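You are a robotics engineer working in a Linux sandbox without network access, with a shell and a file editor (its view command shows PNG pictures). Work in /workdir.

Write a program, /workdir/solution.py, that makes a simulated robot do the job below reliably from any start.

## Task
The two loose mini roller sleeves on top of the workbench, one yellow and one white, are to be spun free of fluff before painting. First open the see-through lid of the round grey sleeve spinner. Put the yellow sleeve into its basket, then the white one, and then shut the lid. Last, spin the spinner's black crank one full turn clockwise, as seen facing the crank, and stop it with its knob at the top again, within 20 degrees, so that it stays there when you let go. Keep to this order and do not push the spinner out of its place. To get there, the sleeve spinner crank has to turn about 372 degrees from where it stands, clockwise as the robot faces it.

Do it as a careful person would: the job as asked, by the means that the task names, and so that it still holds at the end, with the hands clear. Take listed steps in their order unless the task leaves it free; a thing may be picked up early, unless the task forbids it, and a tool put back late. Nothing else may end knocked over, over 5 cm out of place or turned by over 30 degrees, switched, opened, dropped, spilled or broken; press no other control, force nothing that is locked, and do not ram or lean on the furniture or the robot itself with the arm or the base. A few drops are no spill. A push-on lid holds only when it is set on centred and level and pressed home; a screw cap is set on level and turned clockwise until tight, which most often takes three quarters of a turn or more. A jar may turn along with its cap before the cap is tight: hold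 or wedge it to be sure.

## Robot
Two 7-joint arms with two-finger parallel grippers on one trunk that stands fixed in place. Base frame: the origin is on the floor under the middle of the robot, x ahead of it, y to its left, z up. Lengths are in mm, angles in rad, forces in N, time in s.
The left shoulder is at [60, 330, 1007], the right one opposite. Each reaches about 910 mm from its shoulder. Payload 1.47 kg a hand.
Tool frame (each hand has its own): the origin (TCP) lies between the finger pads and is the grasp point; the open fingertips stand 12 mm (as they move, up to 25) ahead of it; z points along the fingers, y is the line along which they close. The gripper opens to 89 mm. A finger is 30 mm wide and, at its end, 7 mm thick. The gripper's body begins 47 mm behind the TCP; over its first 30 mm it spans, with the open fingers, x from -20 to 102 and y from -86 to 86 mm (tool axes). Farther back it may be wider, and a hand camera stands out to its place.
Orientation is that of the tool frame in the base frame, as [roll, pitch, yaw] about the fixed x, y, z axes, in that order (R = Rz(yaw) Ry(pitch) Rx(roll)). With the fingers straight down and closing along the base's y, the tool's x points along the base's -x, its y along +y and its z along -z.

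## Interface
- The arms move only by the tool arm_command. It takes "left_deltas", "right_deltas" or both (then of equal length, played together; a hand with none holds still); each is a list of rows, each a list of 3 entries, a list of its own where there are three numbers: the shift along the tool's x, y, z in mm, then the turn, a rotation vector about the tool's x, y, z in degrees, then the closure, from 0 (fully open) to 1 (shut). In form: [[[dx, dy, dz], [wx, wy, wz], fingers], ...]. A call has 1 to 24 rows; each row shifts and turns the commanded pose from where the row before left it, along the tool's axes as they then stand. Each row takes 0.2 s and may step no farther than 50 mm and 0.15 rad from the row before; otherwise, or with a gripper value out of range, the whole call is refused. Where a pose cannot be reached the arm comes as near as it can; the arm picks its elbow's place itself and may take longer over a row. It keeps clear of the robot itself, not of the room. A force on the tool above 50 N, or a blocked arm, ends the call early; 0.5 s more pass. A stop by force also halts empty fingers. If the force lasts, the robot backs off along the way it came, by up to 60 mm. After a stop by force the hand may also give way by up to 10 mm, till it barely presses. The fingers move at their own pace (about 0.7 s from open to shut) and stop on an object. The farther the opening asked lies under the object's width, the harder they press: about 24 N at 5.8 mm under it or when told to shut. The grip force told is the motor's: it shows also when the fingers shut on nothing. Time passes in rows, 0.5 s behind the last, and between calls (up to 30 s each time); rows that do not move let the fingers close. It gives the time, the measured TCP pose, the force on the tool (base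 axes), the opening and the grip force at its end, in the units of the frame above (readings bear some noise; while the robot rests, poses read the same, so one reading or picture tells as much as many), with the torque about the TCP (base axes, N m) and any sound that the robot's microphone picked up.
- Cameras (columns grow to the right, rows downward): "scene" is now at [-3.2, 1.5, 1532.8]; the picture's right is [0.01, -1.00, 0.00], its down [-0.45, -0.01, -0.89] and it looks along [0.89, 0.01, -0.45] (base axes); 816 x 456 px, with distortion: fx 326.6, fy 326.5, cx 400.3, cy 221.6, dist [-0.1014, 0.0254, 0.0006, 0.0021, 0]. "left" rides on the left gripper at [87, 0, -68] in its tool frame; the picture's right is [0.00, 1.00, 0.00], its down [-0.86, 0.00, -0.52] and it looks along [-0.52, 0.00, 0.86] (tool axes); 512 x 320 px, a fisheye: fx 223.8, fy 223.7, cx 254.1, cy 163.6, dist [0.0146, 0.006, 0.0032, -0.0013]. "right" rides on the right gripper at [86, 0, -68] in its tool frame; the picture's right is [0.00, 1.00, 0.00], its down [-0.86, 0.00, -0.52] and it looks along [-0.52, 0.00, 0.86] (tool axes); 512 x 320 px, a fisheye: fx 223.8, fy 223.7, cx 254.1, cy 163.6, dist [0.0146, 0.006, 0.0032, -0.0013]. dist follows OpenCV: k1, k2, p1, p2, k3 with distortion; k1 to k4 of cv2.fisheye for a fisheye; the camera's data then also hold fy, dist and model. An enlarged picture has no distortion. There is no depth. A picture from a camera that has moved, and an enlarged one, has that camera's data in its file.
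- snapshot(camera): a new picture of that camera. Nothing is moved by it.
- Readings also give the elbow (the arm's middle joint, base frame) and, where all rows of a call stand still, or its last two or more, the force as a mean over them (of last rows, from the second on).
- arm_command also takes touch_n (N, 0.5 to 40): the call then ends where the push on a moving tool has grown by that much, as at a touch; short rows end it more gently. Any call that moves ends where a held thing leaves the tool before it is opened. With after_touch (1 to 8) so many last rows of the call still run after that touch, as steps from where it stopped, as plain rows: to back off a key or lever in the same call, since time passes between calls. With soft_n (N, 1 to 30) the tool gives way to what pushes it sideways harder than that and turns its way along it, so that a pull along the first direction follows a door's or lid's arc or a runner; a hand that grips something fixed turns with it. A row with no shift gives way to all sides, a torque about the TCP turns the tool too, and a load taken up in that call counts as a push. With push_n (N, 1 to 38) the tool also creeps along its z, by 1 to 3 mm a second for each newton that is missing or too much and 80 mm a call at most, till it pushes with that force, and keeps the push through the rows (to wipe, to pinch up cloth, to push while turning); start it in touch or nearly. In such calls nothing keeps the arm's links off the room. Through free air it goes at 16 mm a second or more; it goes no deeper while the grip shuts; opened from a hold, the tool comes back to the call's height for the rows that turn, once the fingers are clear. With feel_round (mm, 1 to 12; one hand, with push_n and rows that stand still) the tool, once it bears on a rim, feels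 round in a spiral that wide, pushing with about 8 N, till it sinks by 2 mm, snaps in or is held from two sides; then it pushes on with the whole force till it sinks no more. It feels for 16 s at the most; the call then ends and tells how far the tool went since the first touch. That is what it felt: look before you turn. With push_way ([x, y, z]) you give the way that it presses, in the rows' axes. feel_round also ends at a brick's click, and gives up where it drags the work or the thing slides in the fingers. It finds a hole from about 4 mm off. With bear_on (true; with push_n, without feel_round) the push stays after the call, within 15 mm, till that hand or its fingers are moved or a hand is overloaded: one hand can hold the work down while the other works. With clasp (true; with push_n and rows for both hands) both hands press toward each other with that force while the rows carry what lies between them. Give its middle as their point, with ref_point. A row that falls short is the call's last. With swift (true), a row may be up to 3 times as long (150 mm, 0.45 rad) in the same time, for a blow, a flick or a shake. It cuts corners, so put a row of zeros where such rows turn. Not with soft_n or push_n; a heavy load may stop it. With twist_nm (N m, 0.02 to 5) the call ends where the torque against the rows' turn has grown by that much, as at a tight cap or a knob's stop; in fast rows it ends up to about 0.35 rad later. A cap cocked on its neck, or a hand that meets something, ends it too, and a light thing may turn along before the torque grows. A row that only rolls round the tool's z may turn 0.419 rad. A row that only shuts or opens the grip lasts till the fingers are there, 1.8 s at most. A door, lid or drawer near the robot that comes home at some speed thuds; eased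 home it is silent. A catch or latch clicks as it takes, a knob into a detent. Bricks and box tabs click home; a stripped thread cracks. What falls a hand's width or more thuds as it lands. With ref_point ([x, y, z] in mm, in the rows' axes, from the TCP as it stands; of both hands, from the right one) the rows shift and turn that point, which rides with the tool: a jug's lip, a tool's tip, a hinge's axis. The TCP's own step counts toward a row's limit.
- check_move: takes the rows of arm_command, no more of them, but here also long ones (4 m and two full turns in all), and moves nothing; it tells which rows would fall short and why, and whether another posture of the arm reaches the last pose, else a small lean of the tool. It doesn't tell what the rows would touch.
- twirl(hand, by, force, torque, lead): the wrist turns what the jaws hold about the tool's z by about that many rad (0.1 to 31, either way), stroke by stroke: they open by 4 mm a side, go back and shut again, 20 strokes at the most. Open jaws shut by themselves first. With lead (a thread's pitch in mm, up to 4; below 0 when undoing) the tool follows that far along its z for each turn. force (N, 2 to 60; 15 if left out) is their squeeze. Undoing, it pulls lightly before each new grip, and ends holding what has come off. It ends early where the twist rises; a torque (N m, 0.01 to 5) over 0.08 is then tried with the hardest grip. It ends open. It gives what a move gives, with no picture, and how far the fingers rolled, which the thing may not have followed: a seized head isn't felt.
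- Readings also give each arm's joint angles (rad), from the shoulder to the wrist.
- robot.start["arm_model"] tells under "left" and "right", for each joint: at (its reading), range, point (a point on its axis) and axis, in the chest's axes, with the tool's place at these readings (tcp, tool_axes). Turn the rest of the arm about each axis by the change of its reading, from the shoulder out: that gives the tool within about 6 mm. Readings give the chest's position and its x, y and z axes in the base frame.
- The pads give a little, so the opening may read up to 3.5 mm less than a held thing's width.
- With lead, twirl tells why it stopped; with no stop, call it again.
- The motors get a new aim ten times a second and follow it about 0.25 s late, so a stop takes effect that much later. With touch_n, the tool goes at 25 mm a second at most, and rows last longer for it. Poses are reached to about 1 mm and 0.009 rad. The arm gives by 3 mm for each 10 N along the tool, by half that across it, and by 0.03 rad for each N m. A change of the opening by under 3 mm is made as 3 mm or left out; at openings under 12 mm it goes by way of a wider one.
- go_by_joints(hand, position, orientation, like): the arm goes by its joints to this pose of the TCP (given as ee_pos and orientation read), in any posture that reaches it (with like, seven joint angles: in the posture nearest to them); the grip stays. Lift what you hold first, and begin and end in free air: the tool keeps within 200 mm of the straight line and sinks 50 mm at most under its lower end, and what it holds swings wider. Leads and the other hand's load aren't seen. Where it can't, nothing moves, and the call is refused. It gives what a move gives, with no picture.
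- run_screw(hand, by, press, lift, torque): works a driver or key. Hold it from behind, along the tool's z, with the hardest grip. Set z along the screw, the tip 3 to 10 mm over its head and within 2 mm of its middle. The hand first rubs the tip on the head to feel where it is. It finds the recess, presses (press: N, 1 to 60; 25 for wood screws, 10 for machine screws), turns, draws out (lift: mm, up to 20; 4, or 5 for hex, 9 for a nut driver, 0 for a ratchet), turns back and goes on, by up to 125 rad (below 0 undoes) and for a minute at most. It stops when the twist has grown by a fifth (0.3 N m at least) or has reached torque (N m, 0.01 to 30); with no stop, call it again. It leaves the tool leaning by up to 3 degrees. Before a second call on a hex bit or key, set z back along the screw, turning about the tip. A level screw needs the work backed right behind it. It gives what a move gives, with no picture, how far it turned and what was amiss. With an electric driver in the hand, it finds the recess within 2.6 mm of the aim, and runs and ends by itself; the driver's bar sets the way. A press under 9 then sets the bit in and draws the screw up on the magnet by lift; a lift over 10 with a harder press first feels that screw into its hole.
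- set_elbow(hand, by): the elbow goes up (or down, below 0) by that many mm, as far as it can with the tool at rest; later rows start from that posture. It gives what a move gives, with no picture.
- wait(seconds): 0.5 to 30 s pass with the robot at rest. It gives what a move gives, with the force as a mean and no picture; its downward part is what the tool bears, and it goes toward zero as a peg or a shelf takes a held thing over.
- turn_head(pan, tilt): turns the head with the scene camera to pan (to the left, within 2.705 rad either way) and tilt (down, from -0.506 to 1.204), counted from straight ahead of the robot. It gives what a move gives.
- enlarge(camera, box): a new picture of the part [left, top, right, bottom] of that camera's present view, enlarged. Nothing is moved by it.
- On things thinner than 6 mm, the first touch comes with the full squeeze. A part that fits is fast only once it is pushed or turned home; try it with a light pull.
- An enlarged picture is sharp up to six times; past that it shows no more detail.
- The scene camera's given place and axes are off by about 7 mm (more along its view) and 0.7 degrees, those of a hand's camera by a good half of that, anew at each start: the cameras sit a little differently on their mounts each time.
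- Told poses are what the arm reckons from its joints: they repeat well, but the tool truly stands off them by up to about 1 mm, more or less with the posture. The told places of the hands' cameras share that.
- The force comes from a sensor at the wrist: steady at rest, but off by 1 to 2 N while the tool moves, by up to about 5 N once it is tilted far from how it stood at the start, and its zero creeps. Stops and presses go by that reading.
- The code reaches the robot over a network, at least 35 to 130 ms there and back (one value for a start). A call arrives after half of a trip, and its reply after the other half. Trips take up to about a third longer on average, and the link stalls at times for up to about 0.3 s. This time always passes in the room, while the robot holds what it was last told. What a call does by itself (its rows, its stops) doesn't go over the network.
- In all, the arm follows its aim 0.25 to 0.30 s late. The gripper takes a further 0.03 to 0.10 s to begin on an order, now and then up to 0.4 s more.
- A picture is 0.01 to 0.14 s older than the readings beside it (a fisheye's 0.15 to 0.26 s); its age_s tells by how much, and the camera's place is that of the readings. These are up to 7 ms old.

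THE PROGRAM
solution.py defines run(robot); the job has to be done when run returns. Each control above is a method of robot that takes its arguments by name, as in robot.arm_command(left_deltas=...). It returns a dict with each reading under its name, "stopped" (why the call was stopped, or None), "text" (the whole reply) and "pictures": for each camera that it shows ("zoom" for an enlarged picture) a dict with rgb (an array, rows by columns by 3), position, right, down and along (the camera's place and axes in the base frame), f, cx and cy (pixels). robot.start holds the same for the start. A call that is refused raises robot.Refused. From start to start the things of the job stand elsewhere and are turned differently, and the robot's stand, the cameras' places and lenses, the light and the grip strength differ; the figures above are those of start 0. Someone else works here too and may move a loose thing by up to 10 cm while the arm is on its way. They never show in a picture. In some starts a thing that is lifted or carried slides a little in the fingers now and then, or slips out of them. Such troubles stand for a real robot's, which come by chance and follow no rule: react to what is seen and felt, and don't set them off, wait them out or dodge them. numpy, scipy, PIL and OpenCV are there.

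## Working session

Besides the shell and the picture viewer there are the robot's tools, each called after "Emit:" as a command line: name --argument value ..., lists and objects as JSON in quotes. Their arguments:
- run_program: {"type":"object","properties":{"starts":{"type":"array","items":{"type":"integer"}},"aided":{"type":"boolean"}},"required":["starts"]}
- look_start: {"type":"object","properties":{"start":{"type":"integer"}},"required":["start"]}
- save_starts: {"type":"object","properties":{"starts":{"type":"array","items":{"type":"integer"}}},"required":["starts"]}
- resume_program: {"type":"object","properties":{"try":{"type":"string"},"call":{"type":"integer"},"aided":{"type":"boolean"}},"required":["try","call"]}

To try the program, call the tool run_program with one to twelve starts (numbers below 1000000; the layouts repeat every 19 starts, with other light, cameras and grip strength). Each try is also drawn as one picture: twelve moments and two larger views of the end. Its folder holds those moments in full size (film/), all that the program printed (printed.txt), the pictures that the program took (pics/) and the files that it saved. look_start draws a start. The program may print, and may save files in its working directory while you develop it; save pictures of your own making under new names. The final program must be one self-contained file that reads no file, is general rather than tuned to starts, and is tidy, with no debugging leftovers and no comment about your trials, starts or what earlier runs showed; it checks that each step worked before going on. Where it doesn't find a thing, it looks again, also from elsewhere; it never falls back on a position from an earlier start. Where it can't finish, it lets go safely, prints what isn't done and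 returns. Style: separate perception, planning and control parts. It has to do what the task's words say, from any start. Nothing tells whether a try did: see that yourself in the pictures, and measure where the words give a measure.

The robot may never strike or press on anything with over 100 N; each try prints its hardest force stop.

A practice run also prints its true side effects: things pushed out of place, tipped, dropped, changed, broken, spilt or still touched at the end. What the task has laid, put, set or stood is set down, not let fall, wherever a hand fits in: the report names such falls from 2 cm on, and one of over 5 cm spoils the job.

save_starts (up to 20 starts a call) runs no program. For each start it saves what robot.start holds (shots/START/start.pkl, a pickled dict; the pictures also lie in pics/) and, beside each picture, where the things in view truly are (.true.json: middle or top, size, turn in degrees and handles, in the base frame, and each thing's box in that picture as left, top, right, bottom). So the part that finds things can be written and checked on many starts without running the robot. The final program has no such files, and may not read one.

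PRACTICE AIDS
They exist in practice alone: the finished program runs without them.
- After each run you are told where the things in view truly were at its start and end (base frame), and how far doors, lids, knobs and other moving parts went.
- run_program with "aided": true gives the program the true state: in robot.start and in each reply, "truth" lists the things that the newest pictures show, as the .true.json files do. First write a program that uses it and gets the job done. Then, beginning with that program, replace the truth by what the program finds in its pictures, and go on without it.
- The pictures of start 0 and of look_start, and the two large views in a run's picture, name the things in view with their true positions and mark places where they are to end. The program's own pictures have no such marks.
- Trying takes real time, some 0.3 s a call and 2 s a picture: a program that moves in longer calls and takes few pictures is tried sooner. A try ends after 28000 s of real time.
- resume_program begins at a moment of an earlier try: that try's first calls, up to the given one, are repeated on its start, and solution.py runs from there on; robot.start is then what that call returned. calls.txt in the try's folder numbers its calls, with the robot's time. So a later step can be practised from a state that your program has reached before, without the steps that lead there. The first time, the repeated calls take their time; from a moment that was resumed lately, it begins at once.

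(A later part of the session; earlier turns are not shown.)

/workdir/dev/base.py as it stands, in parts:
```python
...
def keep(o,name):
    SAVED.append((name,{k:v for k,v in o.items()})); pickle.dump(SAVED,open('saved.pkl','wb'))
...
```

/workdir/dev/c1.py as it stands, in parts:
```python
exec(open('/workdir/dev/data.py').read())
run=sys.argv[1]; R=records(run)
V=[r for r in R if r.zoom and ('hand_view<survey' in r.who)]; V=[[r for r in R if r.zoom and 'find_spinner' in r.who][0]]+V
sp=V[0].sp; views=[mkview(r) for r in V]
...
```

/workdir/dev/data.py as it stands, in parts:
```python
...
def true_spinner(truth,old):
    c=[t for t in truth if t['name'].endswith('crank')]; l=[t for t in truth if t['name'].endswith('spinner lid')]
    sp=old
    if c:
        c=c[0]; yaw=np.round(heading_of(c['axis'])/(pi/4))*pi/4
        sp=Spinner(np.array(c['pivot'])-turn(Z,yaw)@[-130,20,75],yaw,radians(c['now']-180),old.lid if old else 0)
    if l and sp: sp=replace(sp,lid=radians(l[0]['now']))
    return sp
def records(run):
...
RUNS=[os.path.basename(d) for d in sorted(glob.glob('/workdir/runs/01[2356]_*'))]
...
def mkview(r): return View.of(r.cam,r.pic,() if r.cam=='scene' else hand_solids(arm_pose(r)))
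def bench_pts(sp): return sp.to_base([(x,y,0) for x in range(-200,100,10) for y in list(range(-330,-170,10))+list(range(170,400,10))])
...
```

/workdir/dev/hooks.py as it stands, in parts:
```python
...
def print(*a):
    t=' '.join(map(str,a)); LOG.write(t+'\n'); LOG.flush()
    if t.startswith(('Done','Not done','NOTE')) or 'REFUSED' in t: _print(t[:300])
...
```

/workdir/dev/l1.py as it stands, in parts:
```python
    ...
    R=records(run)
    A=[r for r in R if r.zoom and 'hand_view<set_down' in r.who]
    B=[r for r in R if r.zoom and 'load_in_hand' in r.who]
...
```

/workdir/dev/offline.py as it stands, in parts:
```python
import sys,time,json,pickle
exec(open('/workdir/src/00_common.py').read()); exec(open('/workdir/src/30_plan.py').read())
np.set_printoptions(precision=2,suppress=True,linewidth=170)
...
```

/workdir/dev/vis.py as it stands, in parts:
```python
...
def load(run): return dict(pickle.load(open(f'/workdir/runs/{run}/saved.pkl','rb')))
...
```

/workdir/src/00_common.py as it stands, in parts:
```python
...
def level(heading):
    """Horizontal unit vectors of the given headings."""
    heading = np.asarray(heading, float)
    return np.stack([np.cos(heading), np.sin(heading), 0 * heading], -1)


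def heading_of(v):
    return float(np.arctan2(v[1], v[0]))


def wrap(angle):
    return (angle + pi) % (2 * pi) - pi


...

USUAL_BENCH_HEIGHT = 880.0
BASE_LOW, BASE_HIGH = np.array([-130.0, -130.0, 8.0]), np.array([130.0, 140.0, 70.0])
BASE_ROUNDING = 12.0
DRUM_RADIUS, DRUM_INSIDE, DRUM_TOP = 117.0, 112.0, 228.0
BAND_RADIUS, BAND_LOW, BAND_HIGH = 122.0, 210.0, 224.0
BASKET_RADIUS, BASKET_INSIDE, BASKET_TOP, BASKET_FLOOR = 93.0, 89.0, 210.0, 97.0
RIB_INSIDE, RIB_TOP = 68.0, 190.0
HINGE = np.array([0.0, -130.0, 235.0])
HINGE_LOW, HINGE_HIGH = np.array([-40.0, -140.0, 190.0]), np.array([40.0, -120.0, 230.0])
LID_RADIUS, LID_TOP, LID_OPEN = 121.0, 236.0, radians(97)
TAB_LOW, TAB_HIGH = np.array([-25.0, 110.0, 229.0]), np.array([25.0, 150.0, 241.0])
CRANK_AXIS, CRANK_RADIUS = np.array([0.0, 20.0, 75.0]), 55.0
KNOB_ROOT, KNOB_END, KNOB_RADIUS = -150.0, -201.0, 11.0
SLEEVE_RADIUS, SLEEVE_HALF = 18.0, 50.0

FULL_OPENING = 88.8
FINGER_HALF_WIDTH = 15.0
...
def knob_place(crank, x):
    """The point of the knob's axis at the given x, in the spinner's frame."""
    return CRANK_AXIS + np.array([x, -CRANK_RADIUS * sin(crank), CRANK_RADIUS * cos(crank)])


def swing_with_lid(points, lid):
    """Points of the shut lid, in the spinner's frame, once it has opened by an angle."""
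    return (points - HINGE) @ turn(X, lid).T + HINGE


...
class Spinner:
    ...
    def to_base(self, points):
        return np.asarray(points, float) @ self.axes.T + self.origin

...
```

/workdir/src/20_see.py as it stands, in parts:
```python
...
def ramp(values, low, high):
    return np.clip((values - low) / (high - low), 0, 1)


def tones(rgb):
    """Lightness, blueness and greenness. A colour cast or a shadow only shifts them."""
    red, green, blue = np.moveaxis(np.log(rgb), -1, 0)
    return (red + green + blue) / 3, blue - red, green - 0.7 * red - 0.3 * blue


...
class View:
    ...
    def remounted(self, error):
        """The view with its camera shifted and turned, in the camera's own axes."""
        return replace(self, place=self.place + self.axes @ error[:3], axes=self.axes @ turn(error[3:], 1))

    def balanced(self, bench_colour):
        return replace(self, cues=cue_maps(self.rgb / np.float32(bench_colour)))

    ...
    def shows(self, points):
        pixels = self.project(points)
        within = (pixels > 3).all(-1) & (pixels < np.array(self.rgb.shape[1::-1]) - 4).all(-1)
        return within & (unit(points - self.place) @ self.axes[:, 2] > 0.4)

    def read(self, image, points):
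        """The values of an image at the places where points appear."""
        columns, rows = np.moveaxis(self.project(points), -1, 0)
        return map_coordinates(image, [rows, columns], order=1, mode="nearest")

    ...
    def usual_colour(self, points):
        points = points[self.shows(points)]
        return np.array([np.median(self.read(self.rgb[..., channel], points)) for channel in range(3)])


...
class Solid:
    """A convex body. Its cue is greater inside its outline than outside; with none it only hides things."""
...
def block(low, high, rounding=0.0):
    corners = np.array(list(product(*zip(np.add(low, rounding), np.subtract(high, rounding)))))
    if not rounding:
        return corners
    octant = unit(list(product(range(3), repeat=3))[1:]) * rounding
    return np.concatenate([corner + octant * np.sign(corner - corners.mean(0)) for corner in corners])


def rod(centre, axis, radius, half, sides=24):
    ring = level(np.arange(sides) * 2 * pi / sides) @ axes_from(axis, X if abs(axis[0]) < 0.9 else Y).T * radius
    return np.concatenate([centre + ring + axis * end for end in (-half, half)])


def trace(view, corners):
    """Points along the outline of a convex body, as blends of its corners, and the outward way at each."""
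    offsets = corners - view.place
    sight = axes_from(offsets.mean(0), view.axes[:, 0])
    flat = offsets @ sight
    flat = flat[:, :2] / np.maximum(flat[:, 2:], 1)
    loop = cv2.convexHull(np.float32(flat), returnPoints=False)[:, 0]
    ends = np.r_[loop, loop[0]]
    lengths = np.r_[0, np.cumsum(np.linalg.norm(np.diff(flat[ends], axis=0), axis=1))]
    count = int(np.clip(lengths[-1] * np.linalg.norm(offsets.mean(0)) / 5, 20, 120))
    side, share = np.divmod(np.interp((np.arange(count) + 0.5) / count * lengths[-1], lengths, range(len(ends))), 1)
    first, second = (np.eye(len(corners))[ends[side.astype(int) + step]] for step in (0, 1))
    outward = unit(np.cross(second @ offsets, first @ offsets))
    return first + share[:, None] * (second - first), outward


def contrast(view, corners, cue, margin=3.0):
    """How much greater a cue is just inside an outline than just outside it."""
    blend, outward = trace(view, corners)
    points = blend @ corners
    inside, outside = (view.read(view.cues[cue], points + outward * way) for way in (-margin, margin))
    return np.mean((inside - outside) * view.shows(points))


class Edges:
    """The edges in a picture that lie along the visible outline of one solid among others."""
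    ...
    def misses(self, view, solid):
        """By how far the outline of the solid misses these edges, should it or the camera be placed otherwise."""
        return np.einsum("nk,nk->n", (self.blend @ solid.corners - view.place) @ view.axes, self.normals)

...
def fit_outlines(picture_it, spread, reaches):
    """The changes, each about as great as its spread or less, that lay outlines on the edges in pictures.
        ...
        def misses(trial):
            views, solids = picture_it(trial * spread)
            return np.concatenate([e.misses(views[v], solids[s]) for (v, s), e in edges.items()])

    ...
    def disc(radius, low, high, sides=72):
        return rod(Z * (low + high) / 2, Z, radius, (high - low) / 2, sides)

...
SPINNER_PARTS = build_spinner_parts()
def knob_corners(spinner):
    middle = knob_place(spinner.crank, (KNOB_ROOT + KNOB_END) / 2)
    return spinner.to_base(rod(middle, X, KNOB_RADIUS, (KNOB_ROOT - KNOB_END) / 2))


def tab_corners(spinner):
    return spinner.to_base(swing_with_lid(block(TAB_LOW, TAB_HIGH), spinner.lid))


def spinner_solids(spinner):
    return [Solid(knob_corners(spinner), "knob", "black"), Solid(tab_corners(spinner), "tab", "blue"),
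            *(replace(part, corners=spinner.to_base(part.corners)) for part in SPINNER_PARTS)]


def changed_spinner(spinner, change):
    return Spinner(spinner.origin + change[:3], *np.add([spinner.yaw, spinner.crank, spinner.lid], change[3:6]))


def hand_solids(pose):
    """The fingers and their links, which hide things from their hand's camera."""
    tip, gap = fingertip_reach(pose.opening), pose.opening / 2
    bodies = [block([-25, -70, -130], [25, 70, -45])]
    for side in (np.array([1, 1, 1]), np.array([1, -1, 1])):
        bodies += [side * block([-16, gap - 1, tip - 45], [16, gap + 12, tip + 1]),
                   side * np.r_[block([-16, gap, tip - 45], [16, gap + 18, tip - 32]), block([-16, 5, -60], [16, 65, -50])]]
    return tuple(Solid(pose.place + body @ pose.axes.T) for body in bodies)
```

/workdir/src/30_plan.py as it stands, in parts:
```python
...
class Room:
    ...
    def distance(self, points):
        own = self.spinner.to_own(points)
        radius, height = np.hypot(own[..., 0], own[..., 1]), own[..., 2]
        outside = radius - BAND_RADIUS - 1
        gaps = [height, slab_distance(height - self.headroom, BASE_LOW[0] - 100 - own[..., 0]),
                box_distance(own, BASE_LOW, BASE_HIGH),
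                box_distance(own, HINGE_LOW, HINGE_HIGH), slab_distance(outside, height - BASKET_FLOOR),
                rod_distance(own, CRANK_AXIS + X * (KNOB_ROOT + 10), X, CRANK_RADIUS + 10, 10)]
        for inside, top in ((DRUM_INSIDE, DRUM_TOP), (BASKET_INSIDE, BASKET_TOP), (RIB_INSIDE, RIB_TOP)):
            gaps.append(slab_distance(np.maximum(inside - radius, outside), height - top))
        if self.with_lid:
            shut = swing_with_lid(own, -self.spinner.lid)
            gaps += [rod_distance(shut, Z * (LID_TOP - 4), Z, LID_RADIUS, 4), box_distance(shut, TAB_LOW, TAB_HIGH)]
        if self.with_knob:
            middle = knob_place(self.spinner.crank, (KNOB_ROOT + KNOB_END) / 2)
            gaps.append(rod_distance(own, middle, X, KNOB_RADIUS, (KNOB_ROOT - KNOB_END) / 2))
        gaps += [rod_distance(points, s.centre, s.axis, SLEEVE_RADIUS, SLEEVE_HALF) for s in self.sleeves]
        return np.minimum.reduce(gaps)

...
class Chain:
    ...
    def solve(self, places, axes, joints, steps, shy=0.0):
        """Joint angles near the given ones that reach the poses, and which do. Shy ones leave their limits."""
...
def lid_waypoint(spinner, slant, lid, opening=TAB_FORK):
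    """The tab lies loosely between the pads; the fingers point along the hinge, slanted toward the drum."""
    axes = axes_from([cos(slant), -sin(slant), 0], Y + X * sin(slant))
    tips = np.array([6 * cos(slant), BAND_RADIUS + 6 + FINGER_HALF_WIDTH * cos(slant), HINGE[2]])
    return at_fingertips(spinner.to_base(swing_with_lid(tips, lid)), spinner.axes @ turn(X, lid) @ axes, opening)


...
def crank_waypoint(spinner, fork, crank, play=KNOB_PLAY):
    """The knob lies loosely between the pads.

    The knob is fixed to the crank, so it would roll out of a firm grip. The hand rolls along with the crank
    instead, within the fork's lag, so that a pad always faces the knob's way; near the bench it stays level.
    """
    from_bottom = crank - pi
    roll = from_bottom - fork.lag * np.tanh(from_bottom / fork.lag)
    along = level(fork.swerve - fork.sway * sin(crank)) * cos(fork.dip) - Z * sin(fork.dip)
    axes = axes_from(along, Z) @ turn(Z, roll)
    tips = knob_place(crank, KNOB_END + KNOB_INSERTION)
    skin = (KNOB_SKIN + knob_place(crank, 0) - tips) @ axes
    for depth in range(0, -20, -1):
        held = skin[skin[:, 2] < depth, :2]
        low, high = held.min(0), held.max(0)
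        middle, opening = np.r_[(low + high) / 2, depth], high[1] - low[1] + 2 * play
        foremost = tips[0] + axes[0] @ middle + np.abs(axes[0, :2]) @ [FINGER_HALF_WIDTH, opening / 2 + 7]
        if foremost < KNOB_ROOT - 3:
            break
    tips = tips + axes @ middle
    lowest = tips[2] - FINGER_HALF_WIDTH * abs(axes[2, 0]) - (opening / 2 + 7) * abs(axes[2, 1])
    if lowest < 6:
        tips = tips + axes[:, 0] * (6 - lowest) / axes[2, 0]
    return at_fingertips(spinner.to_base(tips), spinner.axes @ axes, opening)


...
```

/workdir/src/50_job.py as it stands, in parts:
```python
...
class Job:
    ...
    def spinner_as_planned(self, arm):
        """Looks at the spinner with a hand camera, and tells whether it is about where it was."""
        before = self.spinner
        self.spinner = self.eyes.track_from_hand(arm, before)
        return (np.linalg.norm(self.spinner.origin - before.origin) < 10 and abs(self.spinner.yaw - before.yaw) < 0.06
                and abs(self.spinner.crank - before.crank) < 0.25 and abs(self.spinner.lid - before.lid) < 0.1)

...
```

View /workdir/pics/m.png

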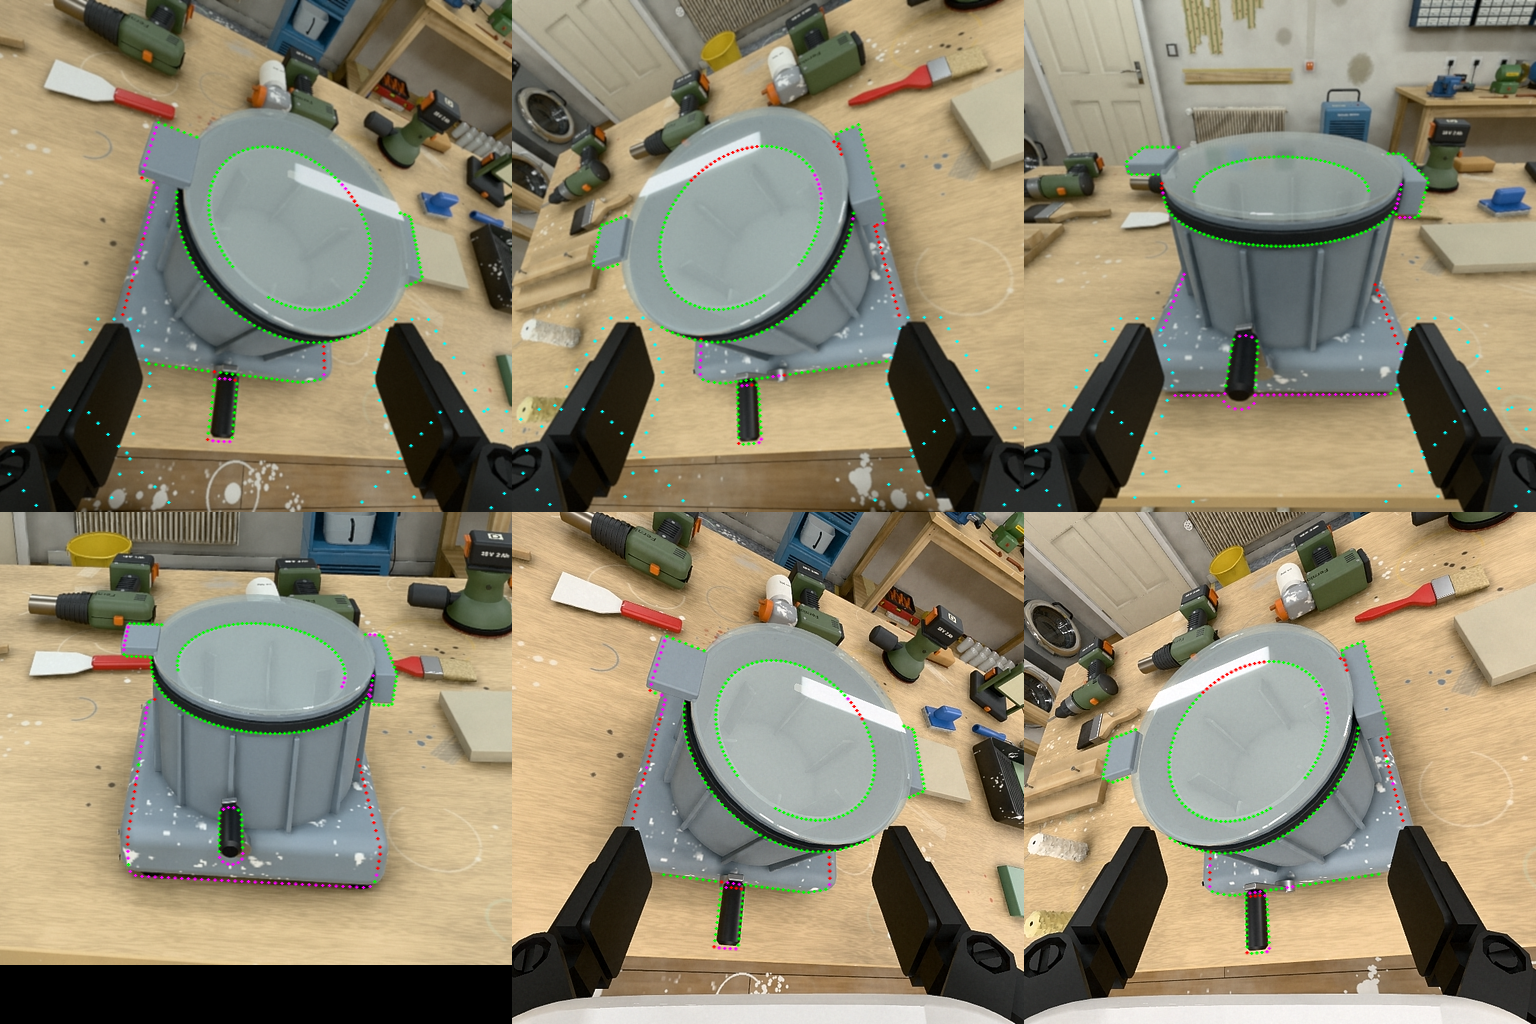

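```bash
cd /workdir && cat > dev/dims.py <<'E'
exec(open('/workdir/dev/data.py').read())
D=dict(bx0=-130,bx1=130,by0=-135,by1=140,bz0=10,bz1=70,br=12,hx=40,hy0=-140,hz0=190,hz1=230,rb=122,zb=210,rk=93,zk=210,tx=25,ty1=150,tz0=229,tz1=241,k0=-150,k1=-200,kr=11,kc=3,cr=55,cy=20,cz=75)
K=list(D); d0=np.array([D[k] for k in K],float)
def solids(sp,d):
    g=dict(zip(K,d)); disc=lambda r,lo,hi:rod(Z*(lo+hi)/2,Z,r,(hi-lo)/2,72)
    m=np.array([(g['k0']+g['k1'])/2,g['cy']-g['cr']*sin(sp.crank),g['cz']+g['cr']*cos(sp.crank)]); h=(g['k0']-g['k1'])/2
    P=[Solid(np.r_[rod(m,X,g['kr'],h-g['kc']),rod(m,X,g['kr']-g['kc'],h)],'knob','black'),Solid(swing_with_lid(block([-g['tx'],110,g['tz0']],[g['tx'],g['ty1'],g['tz1']]),sp.lid),'tab','blue'),
       Solid(block([g['bx0'],g['by0'],g['bz0']],[g['bx1'],g['by1'],g['bz1']],g['br']),'base','blue'),Solid(block([-g['hx'],g['hy0'],g['hz0']],[g['hx'],-120,g['hz1']]),'hinge','blue'),
       Solid(disc(g['rb'],g['zb'],224),'band','black',True),Solid(disc(g['rk'],g['zk']-1,g['zk']),'basket','pale',True)]+SPINNER_PARTS[4:]
    return [replace(p,corners=sp.to_base(p.corners)) for p in P]
cams=['scene','left','right']; sets=[]
for run in RUNS:
    R=records(run)
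    if not any('hand_view<survey' in r.who for r in R): continue
    if run in('013_start13','015_start13','013_start14'): continue
    V=[[r for r in R if r.zoom and 'find_spinner' in r.who][0]]+[r for r in R if r.zoom and ('hand_view<survey' in r.who or 'hand_view<set_down' in r.who)]+[r for r in R if 'track_from_hand' in r.who]
    sets.append((run,V,np.zeros(18)))
sets=sets[::2]; print([s[0] for s in sets])
spread=np.r_[[5,5,8,.012,.012,.012],[3,3,5,.007,.007,.007]*2]; d=d0.copy()
for reach in (12,8,5,4,3,3):
    A=np.eye(len(d))/25; b=(d-d0)/25; keep=[]
    for run,V,m in sets:
        views=[mkview(r) for r in V]
        col={c:np.median([v.usual_colour(bench_pts(V[0].sp)) for v in views[:7] if v.camera==c],0) for c in cams}
        views=[v.balanced(col[v.camera]) for v in views]
        rm=lambda m:[v.remounted((m*spread)[6*cams.index(v.camera):][:6]) for v in views]
        S=[solids(r.sp,d) for r in V]; vs=rm(m)
        E={(i,j):Edges(vs[i],s,S[i],reach) for i in range(len(V)) for j,s in enumerate(S[i]) if s.cue}
        f=lambda vs,S:np.concatenate([e.misses(vs[i],S[i][j]) for (i,j),e in E.items()])
        r0=f(vs,S); Jm=np.transpose([(f(rm(m+1e-3*w),S)-r0)*1e3 for w in np.eye(18)]); Jd=np.transpose([(f(vs,[solids(r.sp,d+.01*w) for r in V])-r0)*100 for w in np.eye(len(d))])
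        w=np.concatenate([e.found/(3*e.grain)**2 for e in E.values()])/(1+(r0/(reach/2.5))**2)**2
        M=np.linalg.inv(Jm.T*w@Jm+np.eye(18)); C=Jm.T*w@Jd; gm=Jm.T*w@r0+m
        A+=Jd.T*w@Jd-C.T@M@C; b+=Jd.T*w@r0-C.T@M@gm; keep.append((M,C,gm))
    st=-np.linalg.solve(A,b); d=d+st
    for (run,V,m),(M,C,gm) in zip(sets,keep): m-=M@(gm+C@st)
    print(reach,{k:round(v,1) for k,v in zip(K,d.tolist())},flush=True)
for run,V,m in sets: print(run,((m*spread).reshape(3,6)*[1,1,1,57.3,57.3,57.3]).ravel().round(1))
E
time python3 dev/dims.py
```

```text
['012_start0', '012_start18', '013_start1', '013_start3', '015_start4', '015_start6', '016_start11', '016_start13', '016_start9']
12 {'bx0': -130.9, 'bx1': 129.0, 'by0': -138.7, 'by1': 147.6, 'bz0': 7.4, 'bz1': 75.7, 'br': 21.5, 'hx': 39.4, 'hy0': -139.5, 'hz0': 191.0, 'hz1': 228.2, 'rb': 123.5, 'zb': 208.0, 'rk': 94.6, 'zk': 207.6, 'tx': 24.0, 'ty1': 153.1, 'tz0': 229.5, 'tz1': 241.3, 'k0': -146.6, 'k1': -200.2, 'kr': 10.5, 'kc': 4.2, 'cr': 54.4, 'cy': 20.3, 'cz': 75.6}
8 {'bx0': -130.4, 'bx1': 129.5, 'by0': -139.7, 'by1': 149.8, 'bz0': 6.6, 'bz1': 75.9, 'br': 21.9, 'hx': 39.4, 'hy0': -139.6, 'hz0': 191.3, 'hz1': 227.6, 'rb': 123.7, 'zb': 207.6, 'rk': 94.9, 'zk': 207.4, 'tx': 24.0, 'ty1': 154.3, 'tz0': 229.2, 'tz1': 240.9, 'k0': -145.0, 'k1': -200.3, 'kr': 10.6, 'kc': 3.6, 'cr': 54.6, 'cy': 20.3, 'cz': 75.5}
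5 {'bx0': -130.2, 'bx1': 129.8, 'by0': -139.7, 'by1': 150.0, 'bz0': 6.5, 'bz1': 75.7, 'br': 21.5, 'hx': 39.4, 'hy0': -139.6, 'hz0': 191.1, 'hz1': 227.4, 'rb': 123.6, 'zb': 207.7, 'rk': 94.9, 'zk': 207.4, 'tx': 24.0, 'ty1': 154.5, 'tz0': 229.2, 'tz1': 240.8, 'k0': -144.8, 'k1': -200.1, 'kr': 10.6, 'kc': 3.2, 'cr': 54.6, 'cy': 20.3, 'cz': 75.5}
4 {'bx0': -130.1, 'bx1': 129.9, 'by0': -139.7, 'by1': 150.0, 'bz0': 6.6, 'bz1': 75.6, 'br': 21.3, 'hx': 39.4, 'hy0': -139.6, 'hz0': 191.0, 'hz1': 227.4, 'rb': 123.6, 'zb': 207.7, 'rk': 94.9, 'zk': 207.4, 'tx': 24.0, 'ty1': 154.5, 'tz0': 229.3, 'tz1': 240.8, 'k0': -144.7, 'k1': -200.0, 'kr': 10.6, 'kc': 3.1, 'cr': 54.6, 'cy': 20.3, 'cz': 75.5}
3 {'bx0': -130.1, 'bx1': 129.9, 'by0': -139.7, 'by1': 150.0, 'bz0': 6.6, 'bz1': 75.5, 'br': 21.1, 'hx': 39.4, 'hy0': -139.5, 'hz0': 191.0, 'hz1': 227.3, 'rb': 123.6, 'zb': 207.8, 'rk': 94.8, 'zk': 207.4, 'tx': 24.0, 'ty1': 154.5, 'tz0': 229.3, 'tz1': 240.7, 'k0': -144.7, 'k1': -199.9, 'kr': 10.6, 'kc': 3.1, 'cr': 54.6, 'cy': 20.2, 'cz': 75.5}
3 {'bx0': -130.0, 'bx1': 129.9, 'by0': -139.7, 'by1': 149.9, 'bz0': 6.7, 'bz1': 75.4, 'br': 21.1, 'hx': 39.3, 'hy0': -139.5, 'hz0': 191.0, 'hz1': 227.3, 'rb': 123.6, 'zb': 207.8, 'rk': 94.8, 'zk': 207.4, 'tx': 24.0, 'ty1': 154.5, 'tz0': 229.3, 'tz1': 240.7, 'k0': -144.6, 'k1': -199.9, 'kr': 10.6, 'kc': 3.1, 'cr': 54.6, 'cy': 20.2, 'cz': 75.5}
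012_start0 [ -0.7   0.8 -10.3   0.4   0.1   0.1  -3.3   1.6  -2.1   0.1   0.2  -0.2  -0.   -3.3  -3.8   0.1   0.4   0.1]
012_start18 [-2.8  4.6  1.6  0.3 -0.   0.1  1.7 -2.7  1.9 -0.6  0.3 -0.2  1.3  4.1  2.5 -0.2  0.1 -0.1]
013_start1 [-2.8  7.9 -4.1  0.2 -0.1 -0.1  1.7 -2.5 -3.2  0.8  0.1  0.2  1.2 -0.9  2.  -0.2  0.2  0.3]
013_start3 [ 4.7  0.8  6.9 -0.4  0.3  0.1 -0.5  4.  -4.4  0.6  0.5  0.2  4.6 -4.3 -3.7  0.1  0.6 -0. ]
015_start4 [ 0.   5.3  2.9 -0.2  0.  -0.4  7.2 -0.1  4.7  0.2  0.4 -0.3  6.   4.3  4.4  0.   0.1  0.4]
015_start6 [ 4.8 -2.5  1.6  0.1  0.5  0.2  0.5 -0.7 -5.9 -0.1 -0.  -0.3  0.6  0.3 -3.1  0.1  0.1 -0.1]
016_start11 [ 1.2  0.4 -1.9  0.1  0.4  0.1  0.9  4.5 -5.  -0.6  0.1  0.2  5.6  1.8  2.   0.2  0.   0.2]
016_start13 [ -0.9  -1.  -11.6  -0.1  -0.1   0.   -1.3   3.1  -1.4   0.4   0.3   0.4   3.7   2.5  -2.5   0.   -0.4  -0.1]
016_start9 [  4.4   2.6 -15.6   0.5  -0.5  -0.3   0.5  -0.7  -1.8   0.   -0.4   0.3   1.8  -0.2  -8.2   0.1   0.4   0.1]
real	0m47.553s
user	0m52.381s
sys	0m0.560s
```

```bash
cd /workdir && python3 - <<'E'
p='/workdir/src/00_common.py'; s=open(p).read()
a=s.index('USUAL_BENCH_HEIGHT'); b=s.index('FULL_OPENING')
s=s[:a]+'''USUAL_BENCH_HEIGHT = 880.0
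BASE_LOW, BASE_HIGH, BASE_ROUNDING = np.array([-130.0, -139.7, 6.7]), np.array([130.0, 150.0, 75.4]), 21.0
DRUM_RADIUS, DRUM_INSIDE, DRUM_TOP = 117.0, 112.0, 228.0
BAND_RADIUS, BAND_LOW, BAND_HIGH = 123.6, 207.8, 224.0
BASKET_RADIUS, BASKET_INSIDE, BASKET_TOP, BASKET_FLOOR = 94.8, 90.0, 207.4, 97.0
RIB_INSIDE, RIB_TOP = 68.0, 190.0
HINGE = np.array([0.0, -130.0, 235.0])
HINGE_LOW, HINGE_HIGH = np.array([-39.4, -139.6, 191.0]), np.array([39.4, -120.0, 227.3])
LID_RADIUS, LID_TOP, LID_OPEN = 121.0, 236.0, radians(97)
TAB_LOW, TAB_HIGH = np.array([-24.0, 110.0, 229.3]), np.array([24.0, 154.5, 240.7])
CRANK_AXIS, CRANK_RADIUS, CRANK_FRONT = np.array([0.0, 20.0, 75.3]), 54.8, -150.0
KNOB_ROOT, KNOB_END, KNOB_RADIUS, KNOB_BEVEL = -145.0, -200.0, 10.8, 3.0
SLEEVE_RADIUS, SLEEVE_HALF, HOLE_RADIUS = 18.0, 50.0, 3.3

'''+s[b:]
open(p,'w').write(s)
p='/workdir/src/30_plan.py'; s=open(p).read()
s=s.replace("outside = radius - BAND_RADIUS - 1","outside = radius - BAND_RADIUS")
s=s.replace("CRANK_AXIS + X * (KNOB_ROOT + 10), X","CRANK_AXIS + X * (CRANK_FRONT + 10), X")
s=s.replace("if foremost < KNOB_ROOT - 3:","if foremost < CRANK_FRONT - 3:")
s=s.replace("BAND_RADIUS + 6 + FINGER_HALF_WIDTH","BAND_RADIUS + 5 + FINGER_HALF_WIDTH")
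open(p,'w').write(s)
p='/workdir/src/20_see.py'; s=open(p).read()
s=s.replace('''    middle = knob_place(spinner.crank, (KNOB_ROOT + KNOB_END) / 2)
    return spinner.to_base(rod(middle, X, KNOB_RADIUS, (KNOB_ROOT - KNOB_END) / 2))
''','''    middle, half = knob_place(spinner.crank, (KNOB_ROOT + KNOB_END) / 2), (KNOB_ROOT - KNOB_END) / 2
    return spinner.to_base(np.r_[rod(middle, X, KNOB_RADIUS, half - KNOB_BEVEL),
                                 rod(middle, X, KNOB_RADIUS - KNOB_BEVEL, half)])
''')
a=s.index('def hand_solids'); hs=s[a:]; s=s[:a]
s=s.replace('''def trace(view, corners):''',hs+'''

def trace(view, corners):''')
s+='''def grid(middle, reach, step):
    """Level points, a step apart, within some reach of a point."""
    offsets = np.array(list(product(np.arange(-reach, reach + 1, step), repeat=2)))
    return middle + np.pad(offsets[np.hypot(*offsets.T) <= reach], ((0, 0), (0, 1)))


def bench_around(origin):
    points = grid(origin, 330, 20)
    return points[np.linalg.norm(points - origin, axis=1) > 190]


def likely_drums(view, origins, count=4):
    """The origins at which the view best shows a drum with a black band that is bluer than the bench round it."""
    origins = origins[view.shows(origins + Z * BAND_LOW) & view.shows(origins + Z * BASE_HIGH[2])]
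    facing = np.arctan2(*(view.place - origins)[:, 1::-1].T)[:, None]
    light, blue, _ = tones(view.rgb)

    def read(image, spread, radius, height):
        return view.read(image, origins[:, None] + level(facing + np.linspace(-spread, spread, 9)) * radius + Z * height)

    band, below, above = (read(light, 1.1, BAND_RADIUS, (BAND_LOW + BAND_HIGH) / 2 + rise) for rise in (0, -25, 28))
    walls = np.concatenate([read(blue, 1.3, DRUM_RADIUS, height) for height in (110, 150, 190)], 1)
    bluer = walls - np.median(read(blue, 1.9, 215, 0), axis=1, keepdims=True)
    score = ramp(np.minimum(below, above) - band, 0, 0.6).mean(1) + ramp(np.abs(bluer - 0.5), 0.3, 0.1).mean(1)
    best = []
    for _ in range(min(count, len(origins))):
        best.append(origins[np.argmax(score)])
        score[np.linalg.norm(origins - best[-1], axis=1) < 60] = 0
    return best


def with_likely_crank(view, spinner, step=3):
    """The spinner with the crank's angle that fits best, within half a turn of the one it has, and how well."""
    choices = [replace(spinner, crank=spinner.crank + change) for change in np.radians(np.arange(-180, 180, step))]
    return max(((s, contrast(view, knob_corners(s), "dark", 4)) for s in choices), key=lambda pair: pair[1])


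def with_likely_lid(view, spinner):
    choices = [replace(spinner, lid=lid) for lid in np.radians(np.arange(0, 105, 1.0))]
    return max(choices, key=lambda s: contrast(view, tab_corners(s), "grey"))


def with_likely_yaw(view, origin):
    """The spinner at an origin, turned so that its base, its hinge and its knob fit best."""
    def score(spinner):
        still = sum(contrast(view, spinner.to_base(part.corners), "grey", 8) for part in SPINNER_PARTS[:2])
        return still + max(contrast(view, knob_corners(replace(spinner, crank=crank)), "dark", 7)
                           for crank in np.arange(12) * pi / 6)

    facing = heading_of(origin - view.place)
    return max((Spinner(origin, facing + yaw) for yaw in np.radians(np.arange(-90, 91, 4))), key=score)


def agreement(hits, *names):
    """The share of the named outlines' visible points that lie on edges, but less where only few are visible."""
    flags = np.concatenate([hits[name] for name in names or hits])
    return flags.sum() / max(len(flags), 8)


def fit_spinner(view, spinner, spread, reaches):
    change, hits = fit_outlines(lambda c: ([view], spinner_solids(changed_spinner(spinner, c))), spread, reaches)
    return changed_spinner(spinner, change), hits[0]


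def search_spinner(view, origins):
    """The spinner and the bench's colour, or None."""
    for origin in likely_drums(view, origins):
        colour = view.usual_colour(bench_around(origin))
        view = view.balanced(colour)
        spinner = with_likely_yaw(view, origin)
        spinner, _ = fit_spinner(view, spinner, [30, 30, 15, 0.15, 0, 0], (20, 14, 10, 7))
        spinner = with_likely_lid(view, with_likely_crank(view, spinner)[0])
        spinner, hits = fit_spinner(view, spinner, [30, 30, 15, 0.1, 0.1, 0.02], (7, 5))
        if min(agreement(hits, name) for name in ("band", "base", "knob")) > 0.5:
            return spinner, colour
    return None
'''
open(p,'w').write(s)
E
cat > dev/c2.py <<'E'
exec(open('/workdir/dev/data.py').read())
def truth_sp(s):
    return true_spinner(json.load(open(f'shots/{s}/pics/000_scene.true.json'))['things'],None)
cases=[(run,[r for r in records(run) if r.cam=='scene' and not r.zoom]) for run in RUNS]
for run,R in cases:
  for r in (R[0],R[5],R[-2]):
    v=mkview(r); t=time.time()
    O=grid(np.array([0,0,880.]),1200,8)
    out=search_spinner(v,O)
    if out is None: print(run,'NONE',[(o-r.sp.origin) for o in likely_drums(v,O)]); continue
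    sp,col=out; _,h=fit_spinner(v.balanced(col),sp,np.zeros(6),(5,))
    print(run,(sp.origin-r.sp.origin).round(1),np.degrees([sp.yaw-r.sp.yaw,wrap(sp.crank-r.sp.crank),sp.lid-r.sp.lid]).round(1),{k:round(float(agreement(h,k)),2) for k in h},round(time.time()-t,1),flush=True)
E
python3 dev/c2.py
```

```text
012_start0 [ 7.2  0.7 -7.4] [ 0.2 -0.1  0.1] {'knob': 1.0, 'tab': 1.0, 'base': 1.0, 'hinge': 1.0, 'band': 0.97, 'basket': 1.0} 0.7
012_start0 [ 7.   0.8 -7.1] [-0.3  2.  -0.2] {'knob': 1.0, 'tab': 0.66, 'base': 1.0, 'hinge': 0.96, 'band': 1.0, 'basket': 1.0} 0.7
012_start0 [ 6.7  0.8 -7. ] [ 0.2 -0.5  0. ] {'knob': 0.92, 'tab': 1.0, 'base': 0.99, 'hinge': 1.0, 'band': 0.97, 'basket': 1.0} 0.7Traceback (most recent call last):
  File "/workdir/dev/c2.py", line 6, in <module>
    for r in (R[0],R[5],R[-2]):
                   ~^^^
IndexError: list index out of range
```

```bash
cd /workdir && sed -i 's/for r in (R\[0\],R\[5\],R\[-2\]):/for r in (R[0],R[len(R)\/\/2],R[-2]):/' dev/c2.py && python3 dev/c2.py
```

```text
012_start0 [ 7.2  0.7 -7.4] [ 0.2 -0.1  0.1] {'knob': 1.0, 'tab': 1.0, 'base': 1.0, 'hinge': 1.0, 'band': 0.97, 'basket': 1.0} 0.8
012_start0 [ 6.8  0.8 -7. ] [-0.3  2.  -0.2] {'knob': 1.0, 'tab': 0.66, 'base': 1.0, 'hinge': 0.96, 'band': 1.0, 'basket': 1.0} 0.8
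012_start0 [ 6.7  0.8 -7. ] [ 0.2 -0.5  0. ] {'knob': 0.92, 'tab': 1.0, 'base': 0.99, 'hinge': 1.0, 'band': 0.97, 'basket': 1.0} 0.7
012_start13 [ 6.8 -6.5 -4.2] [-0.1 -0.2 -0.1] {'knob': 1.0, 'tab': 1.0, 'base': 1.0, 'hinge': 0.96, 'band': 0.97, 'basket': 1.0} 0.7
012_start13 [ 6.8 -6.5 -4.2] [-0.1 -0.2 -0.1] {'knob': 1.0, 'tab': 1.0, 'base': 1.0, 'hinge': 0.96, 'band': 0.97, 'basket': 1.0} 0.7
012_start13 [ 6.6 -6.3 -4. ] [-0.5  1.3  0.2] {'knob': 1.0, 'tab': 0.72, 'base': 1.0, 'hinge': 0.96, 'band': 1.0, 'basket': 1.0} 0.7
012_start18 [ 3.  -1.7  3.5] [ 0.3 -1.2 -0.1] {'knob': 1.0, 'tab': 1.0, 'base': 1.0, 'hinge': 1.0, 'band': 0.95, 'basket': 1.0} 0.7
012_start18 [ 1.9 -1.8  4.2] [-0.1  0.8  0. ] {'knob': 1.0, 'tab': 0.65, 'base': 0.99, 'hinge': 0.96, 'band': 1.0, 'basket': 1.0} 0.7
012_start18 [ 2.6 -1.9  3.9] [ 0.2  0.5 -0.1] {'knob': 1.0, 'tab': 1.0, 'base': 0.96, 'hinge': 1.0, 'band': 0.95, 'basket': 1.0} 0.7
012_start2 [11.9  6.9 -0.1] [ 1.3 -2.1 -0.1] {'knob': 1.0, 'tab': 1.0, 'base': 1.0, 'hinge': 0.92, 'band': 1.0, 'basket': 1.0} 0.7
012_start2 [11.4  7.   0.4] [ 1.4 -2.3 -0.4] {'knob': 1.0, 'tab': 0.53, 'base': 1.0, 'hinge': 0.92, 'band': 1.0, 'basket': 1.0} 0.7
012_start2 [11.7  6.9  0.2] [ 1.4  1.2 -0.1] {'knob': 1.0, 'tab': 0.95, 'base': 0.98, 'hinge': 0.92, 'band': 1.0, 'basket': 1.0} 0.7
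013_start1 [ 5.5 -3.9  3.8] [-0.2 -0.2 -0. ] {'knob': 1.0, 'tab': 1.0, 'base': 1.0, 'hinge': 0.96, 'band': 0.97, 'basket': 1.0} 0.7
013_start1 [ 5.4 -3.9  3.9] [-0.2 -0.1 -0. ] {'knob': 1.0, 'tab': 0.53, 'base': 1.0, 'hinge': 1.0, 'band': 1.0, 'basket': 1.0} 0.7
013_start1 [ 5.6 -4.   3.7] [-0.2  0.  -0. ] {'knob': 0.96, 'tab': 1.0, 'base': 0.98, 'hinge': 0.96, 'band': 0.97, 'basket': 1.0} 0.7
013_start10 [ 3.7  5.4 -2.3] [ 0.9 -1.5 -0.1] {'knob': 1.0, 'tab': 1.0, 'base': 1.0, 'hinge': 0.96, 'band': 0.95, 'basket': 1.0} 0.7
013_start10 [ 3.1  5.7 -1.6] [ 0.8 -0.9  0.2] {'knob': 1.0, 'tab': 0.57, 'base': 1.0, 'hinge': 0.96, 'band': 1.0, 'basket': 1.0} 0.7
013_start10 [ 3.7  5.4 -2.2] [ 0.8  0.6 -0.1] {'knob': 1.0, 'tab': 1.0, 'base': 0.99, 'hinge': 0.96, 'band': 0.95, 'basket': 1.0} 0.7
013_start13 [ 6.8 -6.5 -4.2] [-0.1 -0.2 -0.1] {'knob': 1.0, 'tab': 1.0, 'base': 1.0, 'hinge': 0.96, 'band': 0.97, 'basket': 1.0} 0.7
013_start13 [ 6.6 -6.3 -4. ] [-0.5  1.4  0.2] {'knob': 1.0, 'tab': 0.72, 'base': 1.0, 'hinge': 0.96, 'band': 1.0, 'basket': 1.0} 0.7
013_start13 [ 6.8 -6.6 -4.3] [-0.1 -0.1 -0.1] {'knob': 0.92, 'tab': 1.0, 'base': 0.98, 'hinge': 0.96, 'band': 0.97, 'basket': 1.0} 0.7
013_start14 [ 5.  10.5 -2.7] [0.4 0.2 0.1] {'knob': 1.0, 'tab': 1.0, 'base': 1.0, 'hinge': 0.96, 'band': 0.95, 'basket': 1.0} 0.8
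013_start14 [ 3.9 10.9 -1.8] [-0.2  2.9  0.2] {'knob': 1.0, 'tab': 0.57, 'base': 1.0, 'hinge': 1.0, 'band': 1.0, 'basket': 1.0} 0.8
013_start14 [ 3.9 10.8 -1.8] [-0.2  2.8  0.2] {'knob': 1.0, 'tab': 0.57, 'base': 1.0, 'hinge': 1.0, 'band': 1.0, 'basket': 1.0} 0.7
013_start3 [-1.5  9.3  9.5] [0.1 0.1 0. ] {'knob': 1.0, 'tab': 1.0, 'base': 0.94, 'hinge': 0.96, 'band': 0.95, 'basket': 1.0} 0.7
013_start3 [-2.7  9.5 10.5] [-0.6  2.4 -0.3] {'knob': 1.0, 'tab': 0.43, 'base': 1.0, 'hinge': 0.96, 'band': 1.0, 'basket': 1.0} 0.8
013_start3 [-1.1  9.3  9.5] [ 0.1 -0.1 -0. ] {'knob': 1.0, 'tab': 1.0, 'base': 0.98, 'hinge': 0.96, 'band': 0.95, 'basket': 1.0} 0.8
013_start7 [-9.   1.5  1.4] [-0.6  1.1  0. ] {'knob': 1.0, 'tab': 1.0, 'base': 1.0, 'hinge': 1.0, 'band': 0.95, 'basket': 1.0} 0.7
013_start7 [-8.9  1.5  1.3] [-0.6  1.1  0.5] {'knob': 1.0, 'tab': 0.55, 'base': 1.0, 'hinge': 1.0, 'band': 1.0, 'basket': 1.0} 0.7
013_start7 [-9.1  1.5  1.5] [-0.5 -0.5  0. ] {'knob': 0.96, 'tab': 1.0, 'base': 0.99, 'hinge': 1.0, 'band': 0.95, 'basket': 1.0} 0.7
015_start13 [ 6.7 -6.5 -4.2] [-0.1 -0.2 -0.1] {'knob': 1.0, 'tab': 1.0, 'base': 1.0, 'hinge': 0.96, 'band': 0.98, 'basket': 1.0} 0.7
015_start13 [ 6.7 -6.4 -4.1] [-0.1 -0.2 -0.1] {'knob': 1.0, 'tab': 1.0, 'base': 1.0, 'hinge': 0.96, 'band': 0.98, 'basket': 1.0} 0.7
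015_start13 [ 6.7 -6.5 -4.2] [-0.1 -0.2 -0.1] {'knob': 1.0, 'tab': 1.0, 'base': 1.0, 'hinge': 0.96, 'band': 0.98, 'basket': 1.0} 0.7
015_start4 [1.2 0.6 8.4] [-0.7  0.9 -0. ] {'knob': 1.0, 'tab': 1.0, 'base': 1.0, 'hinge': 0.96, 'band': 0.98, 'basket': 1.0} 0.7
015_start4 [1.4 0.7 8.2] [-0.7  1.   0.7] {'knob': 1.0, 'tab': 0.62, 'base': 1.0, 'hinge': 0.96, 'band': 0.98, 'basket': 1.0} 0.7
015_start4 [1.3 0.6 8.4] [-0.7 -0.4 -0. ] {'knob': 0.92, 'tab': 1.0, 'base': 0.98, 'hinge': 0.96, 'band': 0.98, 'basket': 1.0} 0.8
015_start5 [-3.6  1.4 12.7] [ 0.6 -1.3 -0.2] {'knob': 1.0, 'tab': 1.0, 'base': 1.0, 'hinge': 0.96, 'band': 0.98, 'basket': 1.0} 0.7
015_start5 [-3.4  1.2 12.6] [ 0.5 -1.   0.1] {'knob': 1.0, 'tab': 0.5, 'base': 1.0, 'hinge': 0.96, 'band': 1.0, 'basket': 1.0} 0.7
015_start5 [-3.3  1.3 12.6] [ 0.5  0.3 -0.2] {'knob': 0.96, 'tab': 1.0, 'base': 0.98, 'hinge': 0.96, 'band': 0.98, 'basket': 1.0} 0.7
015_start6 [-1.3 12.1 -1.6] [0.5 0.2 0. ] {'knob': 1.0, 'tab': 1.0, 'base': 1.0, 'hinge': 1.0, 'band': 0.98, 'basket': 1.0} 0.7
015_start6 [-2.  12.4 -0.9] [-0.1  2.7 -0.2] {'knob': 1.0, 'tab': 0.72, 'base': 1.0, 'hinge': 1.0, 'band': 0.98, 'basket': 1.0} 0.7
015_start6 [-1.5 12.2 -1.3] [ 0.4 -0.5 -0. ] {'knob': 1.0, 'tab': 1.0, 'base': 0.99, 'hinge': 1.0, 'band': 0.97, 'basket': 1.0} 0.7
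015_start8 [ -9.5   1.6 -14.1] [-1.2  2.5 -0. ] {'knob': 1.0, 'tab': 1.0, 'base': 1.0, 'hinge': 0.96, 'band': 1.0, 'basket': 1.0} 0.7
015_start8 [ -9.4   1.8 -14.3] [-1.1  2.6  0.8] {'knob': 1.0, 'tab': 0.64, 'base': 1.0, 'hinge': 0.96, 'band': 0.98, 'basket': 1.0} 0.7
015_start8 [ -9.6   1.8 -14.1] [-1.1 -0.8  0. ] {'knob': 1.0, 'tab': 1.0, 'base': 0.99, 'hinge': 0.96, 'band': 1.0, 'basket': 1.0} 0.7
016_start11 [ 2.6  6.7 -1.5] [0.2 0.2 0.1] {'knob': 1.0, 'tab': 1.0, 'base': 1.0, 'hinge': 0.96, 'band': 0.97, 'basket': 1.0} 0.7
016_start11 [ 2.1  6.9 -1. ] [0.1 1.1 0.4] {'knob': 1.0, 'tab': 0.54, 'base': 1.0, 'hinge': 0.96, 'band': 1.0, 'basket': 1.0} 0.7
016_start11 [ 2.5  6.7 -1.4] [ 0.2 -0.   0.1] {'knob': 1.0, 'tab': 1.0, 'base': 0.98, 'hinge': 0.96, 'band': 0.98, 'basket': 1.0} 0.7
016_start12 [-0.5  0.4  1. ] [-0.2 -0.1 -0.2] {'knob': 1.0, 'tab': 1.0, 'base': 1.0, 'hinge': 0.96, 'band': 0.98, 'basket': 1.0} 0.7
016_start12 [-0.6  0.4  1. ] [-0.3  0.   0. ] {'knob': 1.0, 'tab': 0.53, 'base': 1.0, 'hinge': 0.96, 'band': 1.0, 'basket': 1.0} 0.7
016_start12 [-0.6  0.4  1.2] [-0.2 -0.1 -0.2] {'knob': 1.0, 'tab': 1.0, 'base': 0.98, 'hinge': 0.96, 'band': 0.98, 'basket': 1.0} 0.7
016_start13 [ 6.7 -6.5 -4.2] [-0.1 -0.3 -0.1] {'knob': 1.0, 'tab': 1.0, 'base': 1.0, 'hinge': 0.96, 'band': 0.98, 'basket': 1.0} 0.7
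016_start13 [ 6.6 -6.2 -4.1] [-0.4  1.3  0.2] {'knob': 1.0, 'tab': 0.72, 'base': 1.0, 'hinge': 0.96, 'band': 1.0, 'basket': 1.0} 0.7
016_start13 [ 6.8 -6.5 -4.2] [-0.1 -0.2 -0.1] {'knob': 0.92, 'tab': 1.0, 'base': 0.99, 'hinge': 0.96, 'band': 0.98, 'basket': 1.0} 0.7
016_start15 [-0.8  7.7  3. ] [-0.1  0.4  0. ] {'knob': 1.0, 'tab': 1.0, 'base': 1.0, 'hinge': 0.96, 'band': 0.97, 'basket': 1.0} 0.7
016_start15 [-0.7  7.6  2.9] [-0.1  0.5  0.4] {'knob': 1.0, 'tab': 0.47, 'base': 1.0, 'hinge': 0.96, 'band': 1.0, 'basket': 1.0} 0.8
016_start15 [-0.8  7.7  3. ] [-0.1 -0.1  0. ] {'knob': 1.0, 'tab': 1.0, 'base': 0.98, 'hinge': 0.96, 'band': 0.97, 'basket': 1.0} 0.8
016_start9 [11.1 -1.1 -9.3] [-0.6 -0.3  0.2] {'knob': 1.0, 'tab': 1.0, 'base': 1.0, 'hinge': 1.0, 'band': 0.97, 'basket': 1.0} 0.8
016_start9 [11.2 -1.3 -9.3] [-0.7  0.  -0. ] {'knob': 1.0, 'tab': 0.43, 'base': 1.0, 'hinge': 1.0, 'band': 0.98, 'basket': 1.0} 0.8
016_start9 [10.8 -1.1 -9.2] [-0.6 -0.2  0.2] {'knob': 1.0, 'tab': 1.0, 'base': 0.99, 'hinge': 1.0, 'band': 0.97, 'basket': 1.0} 0.8
```

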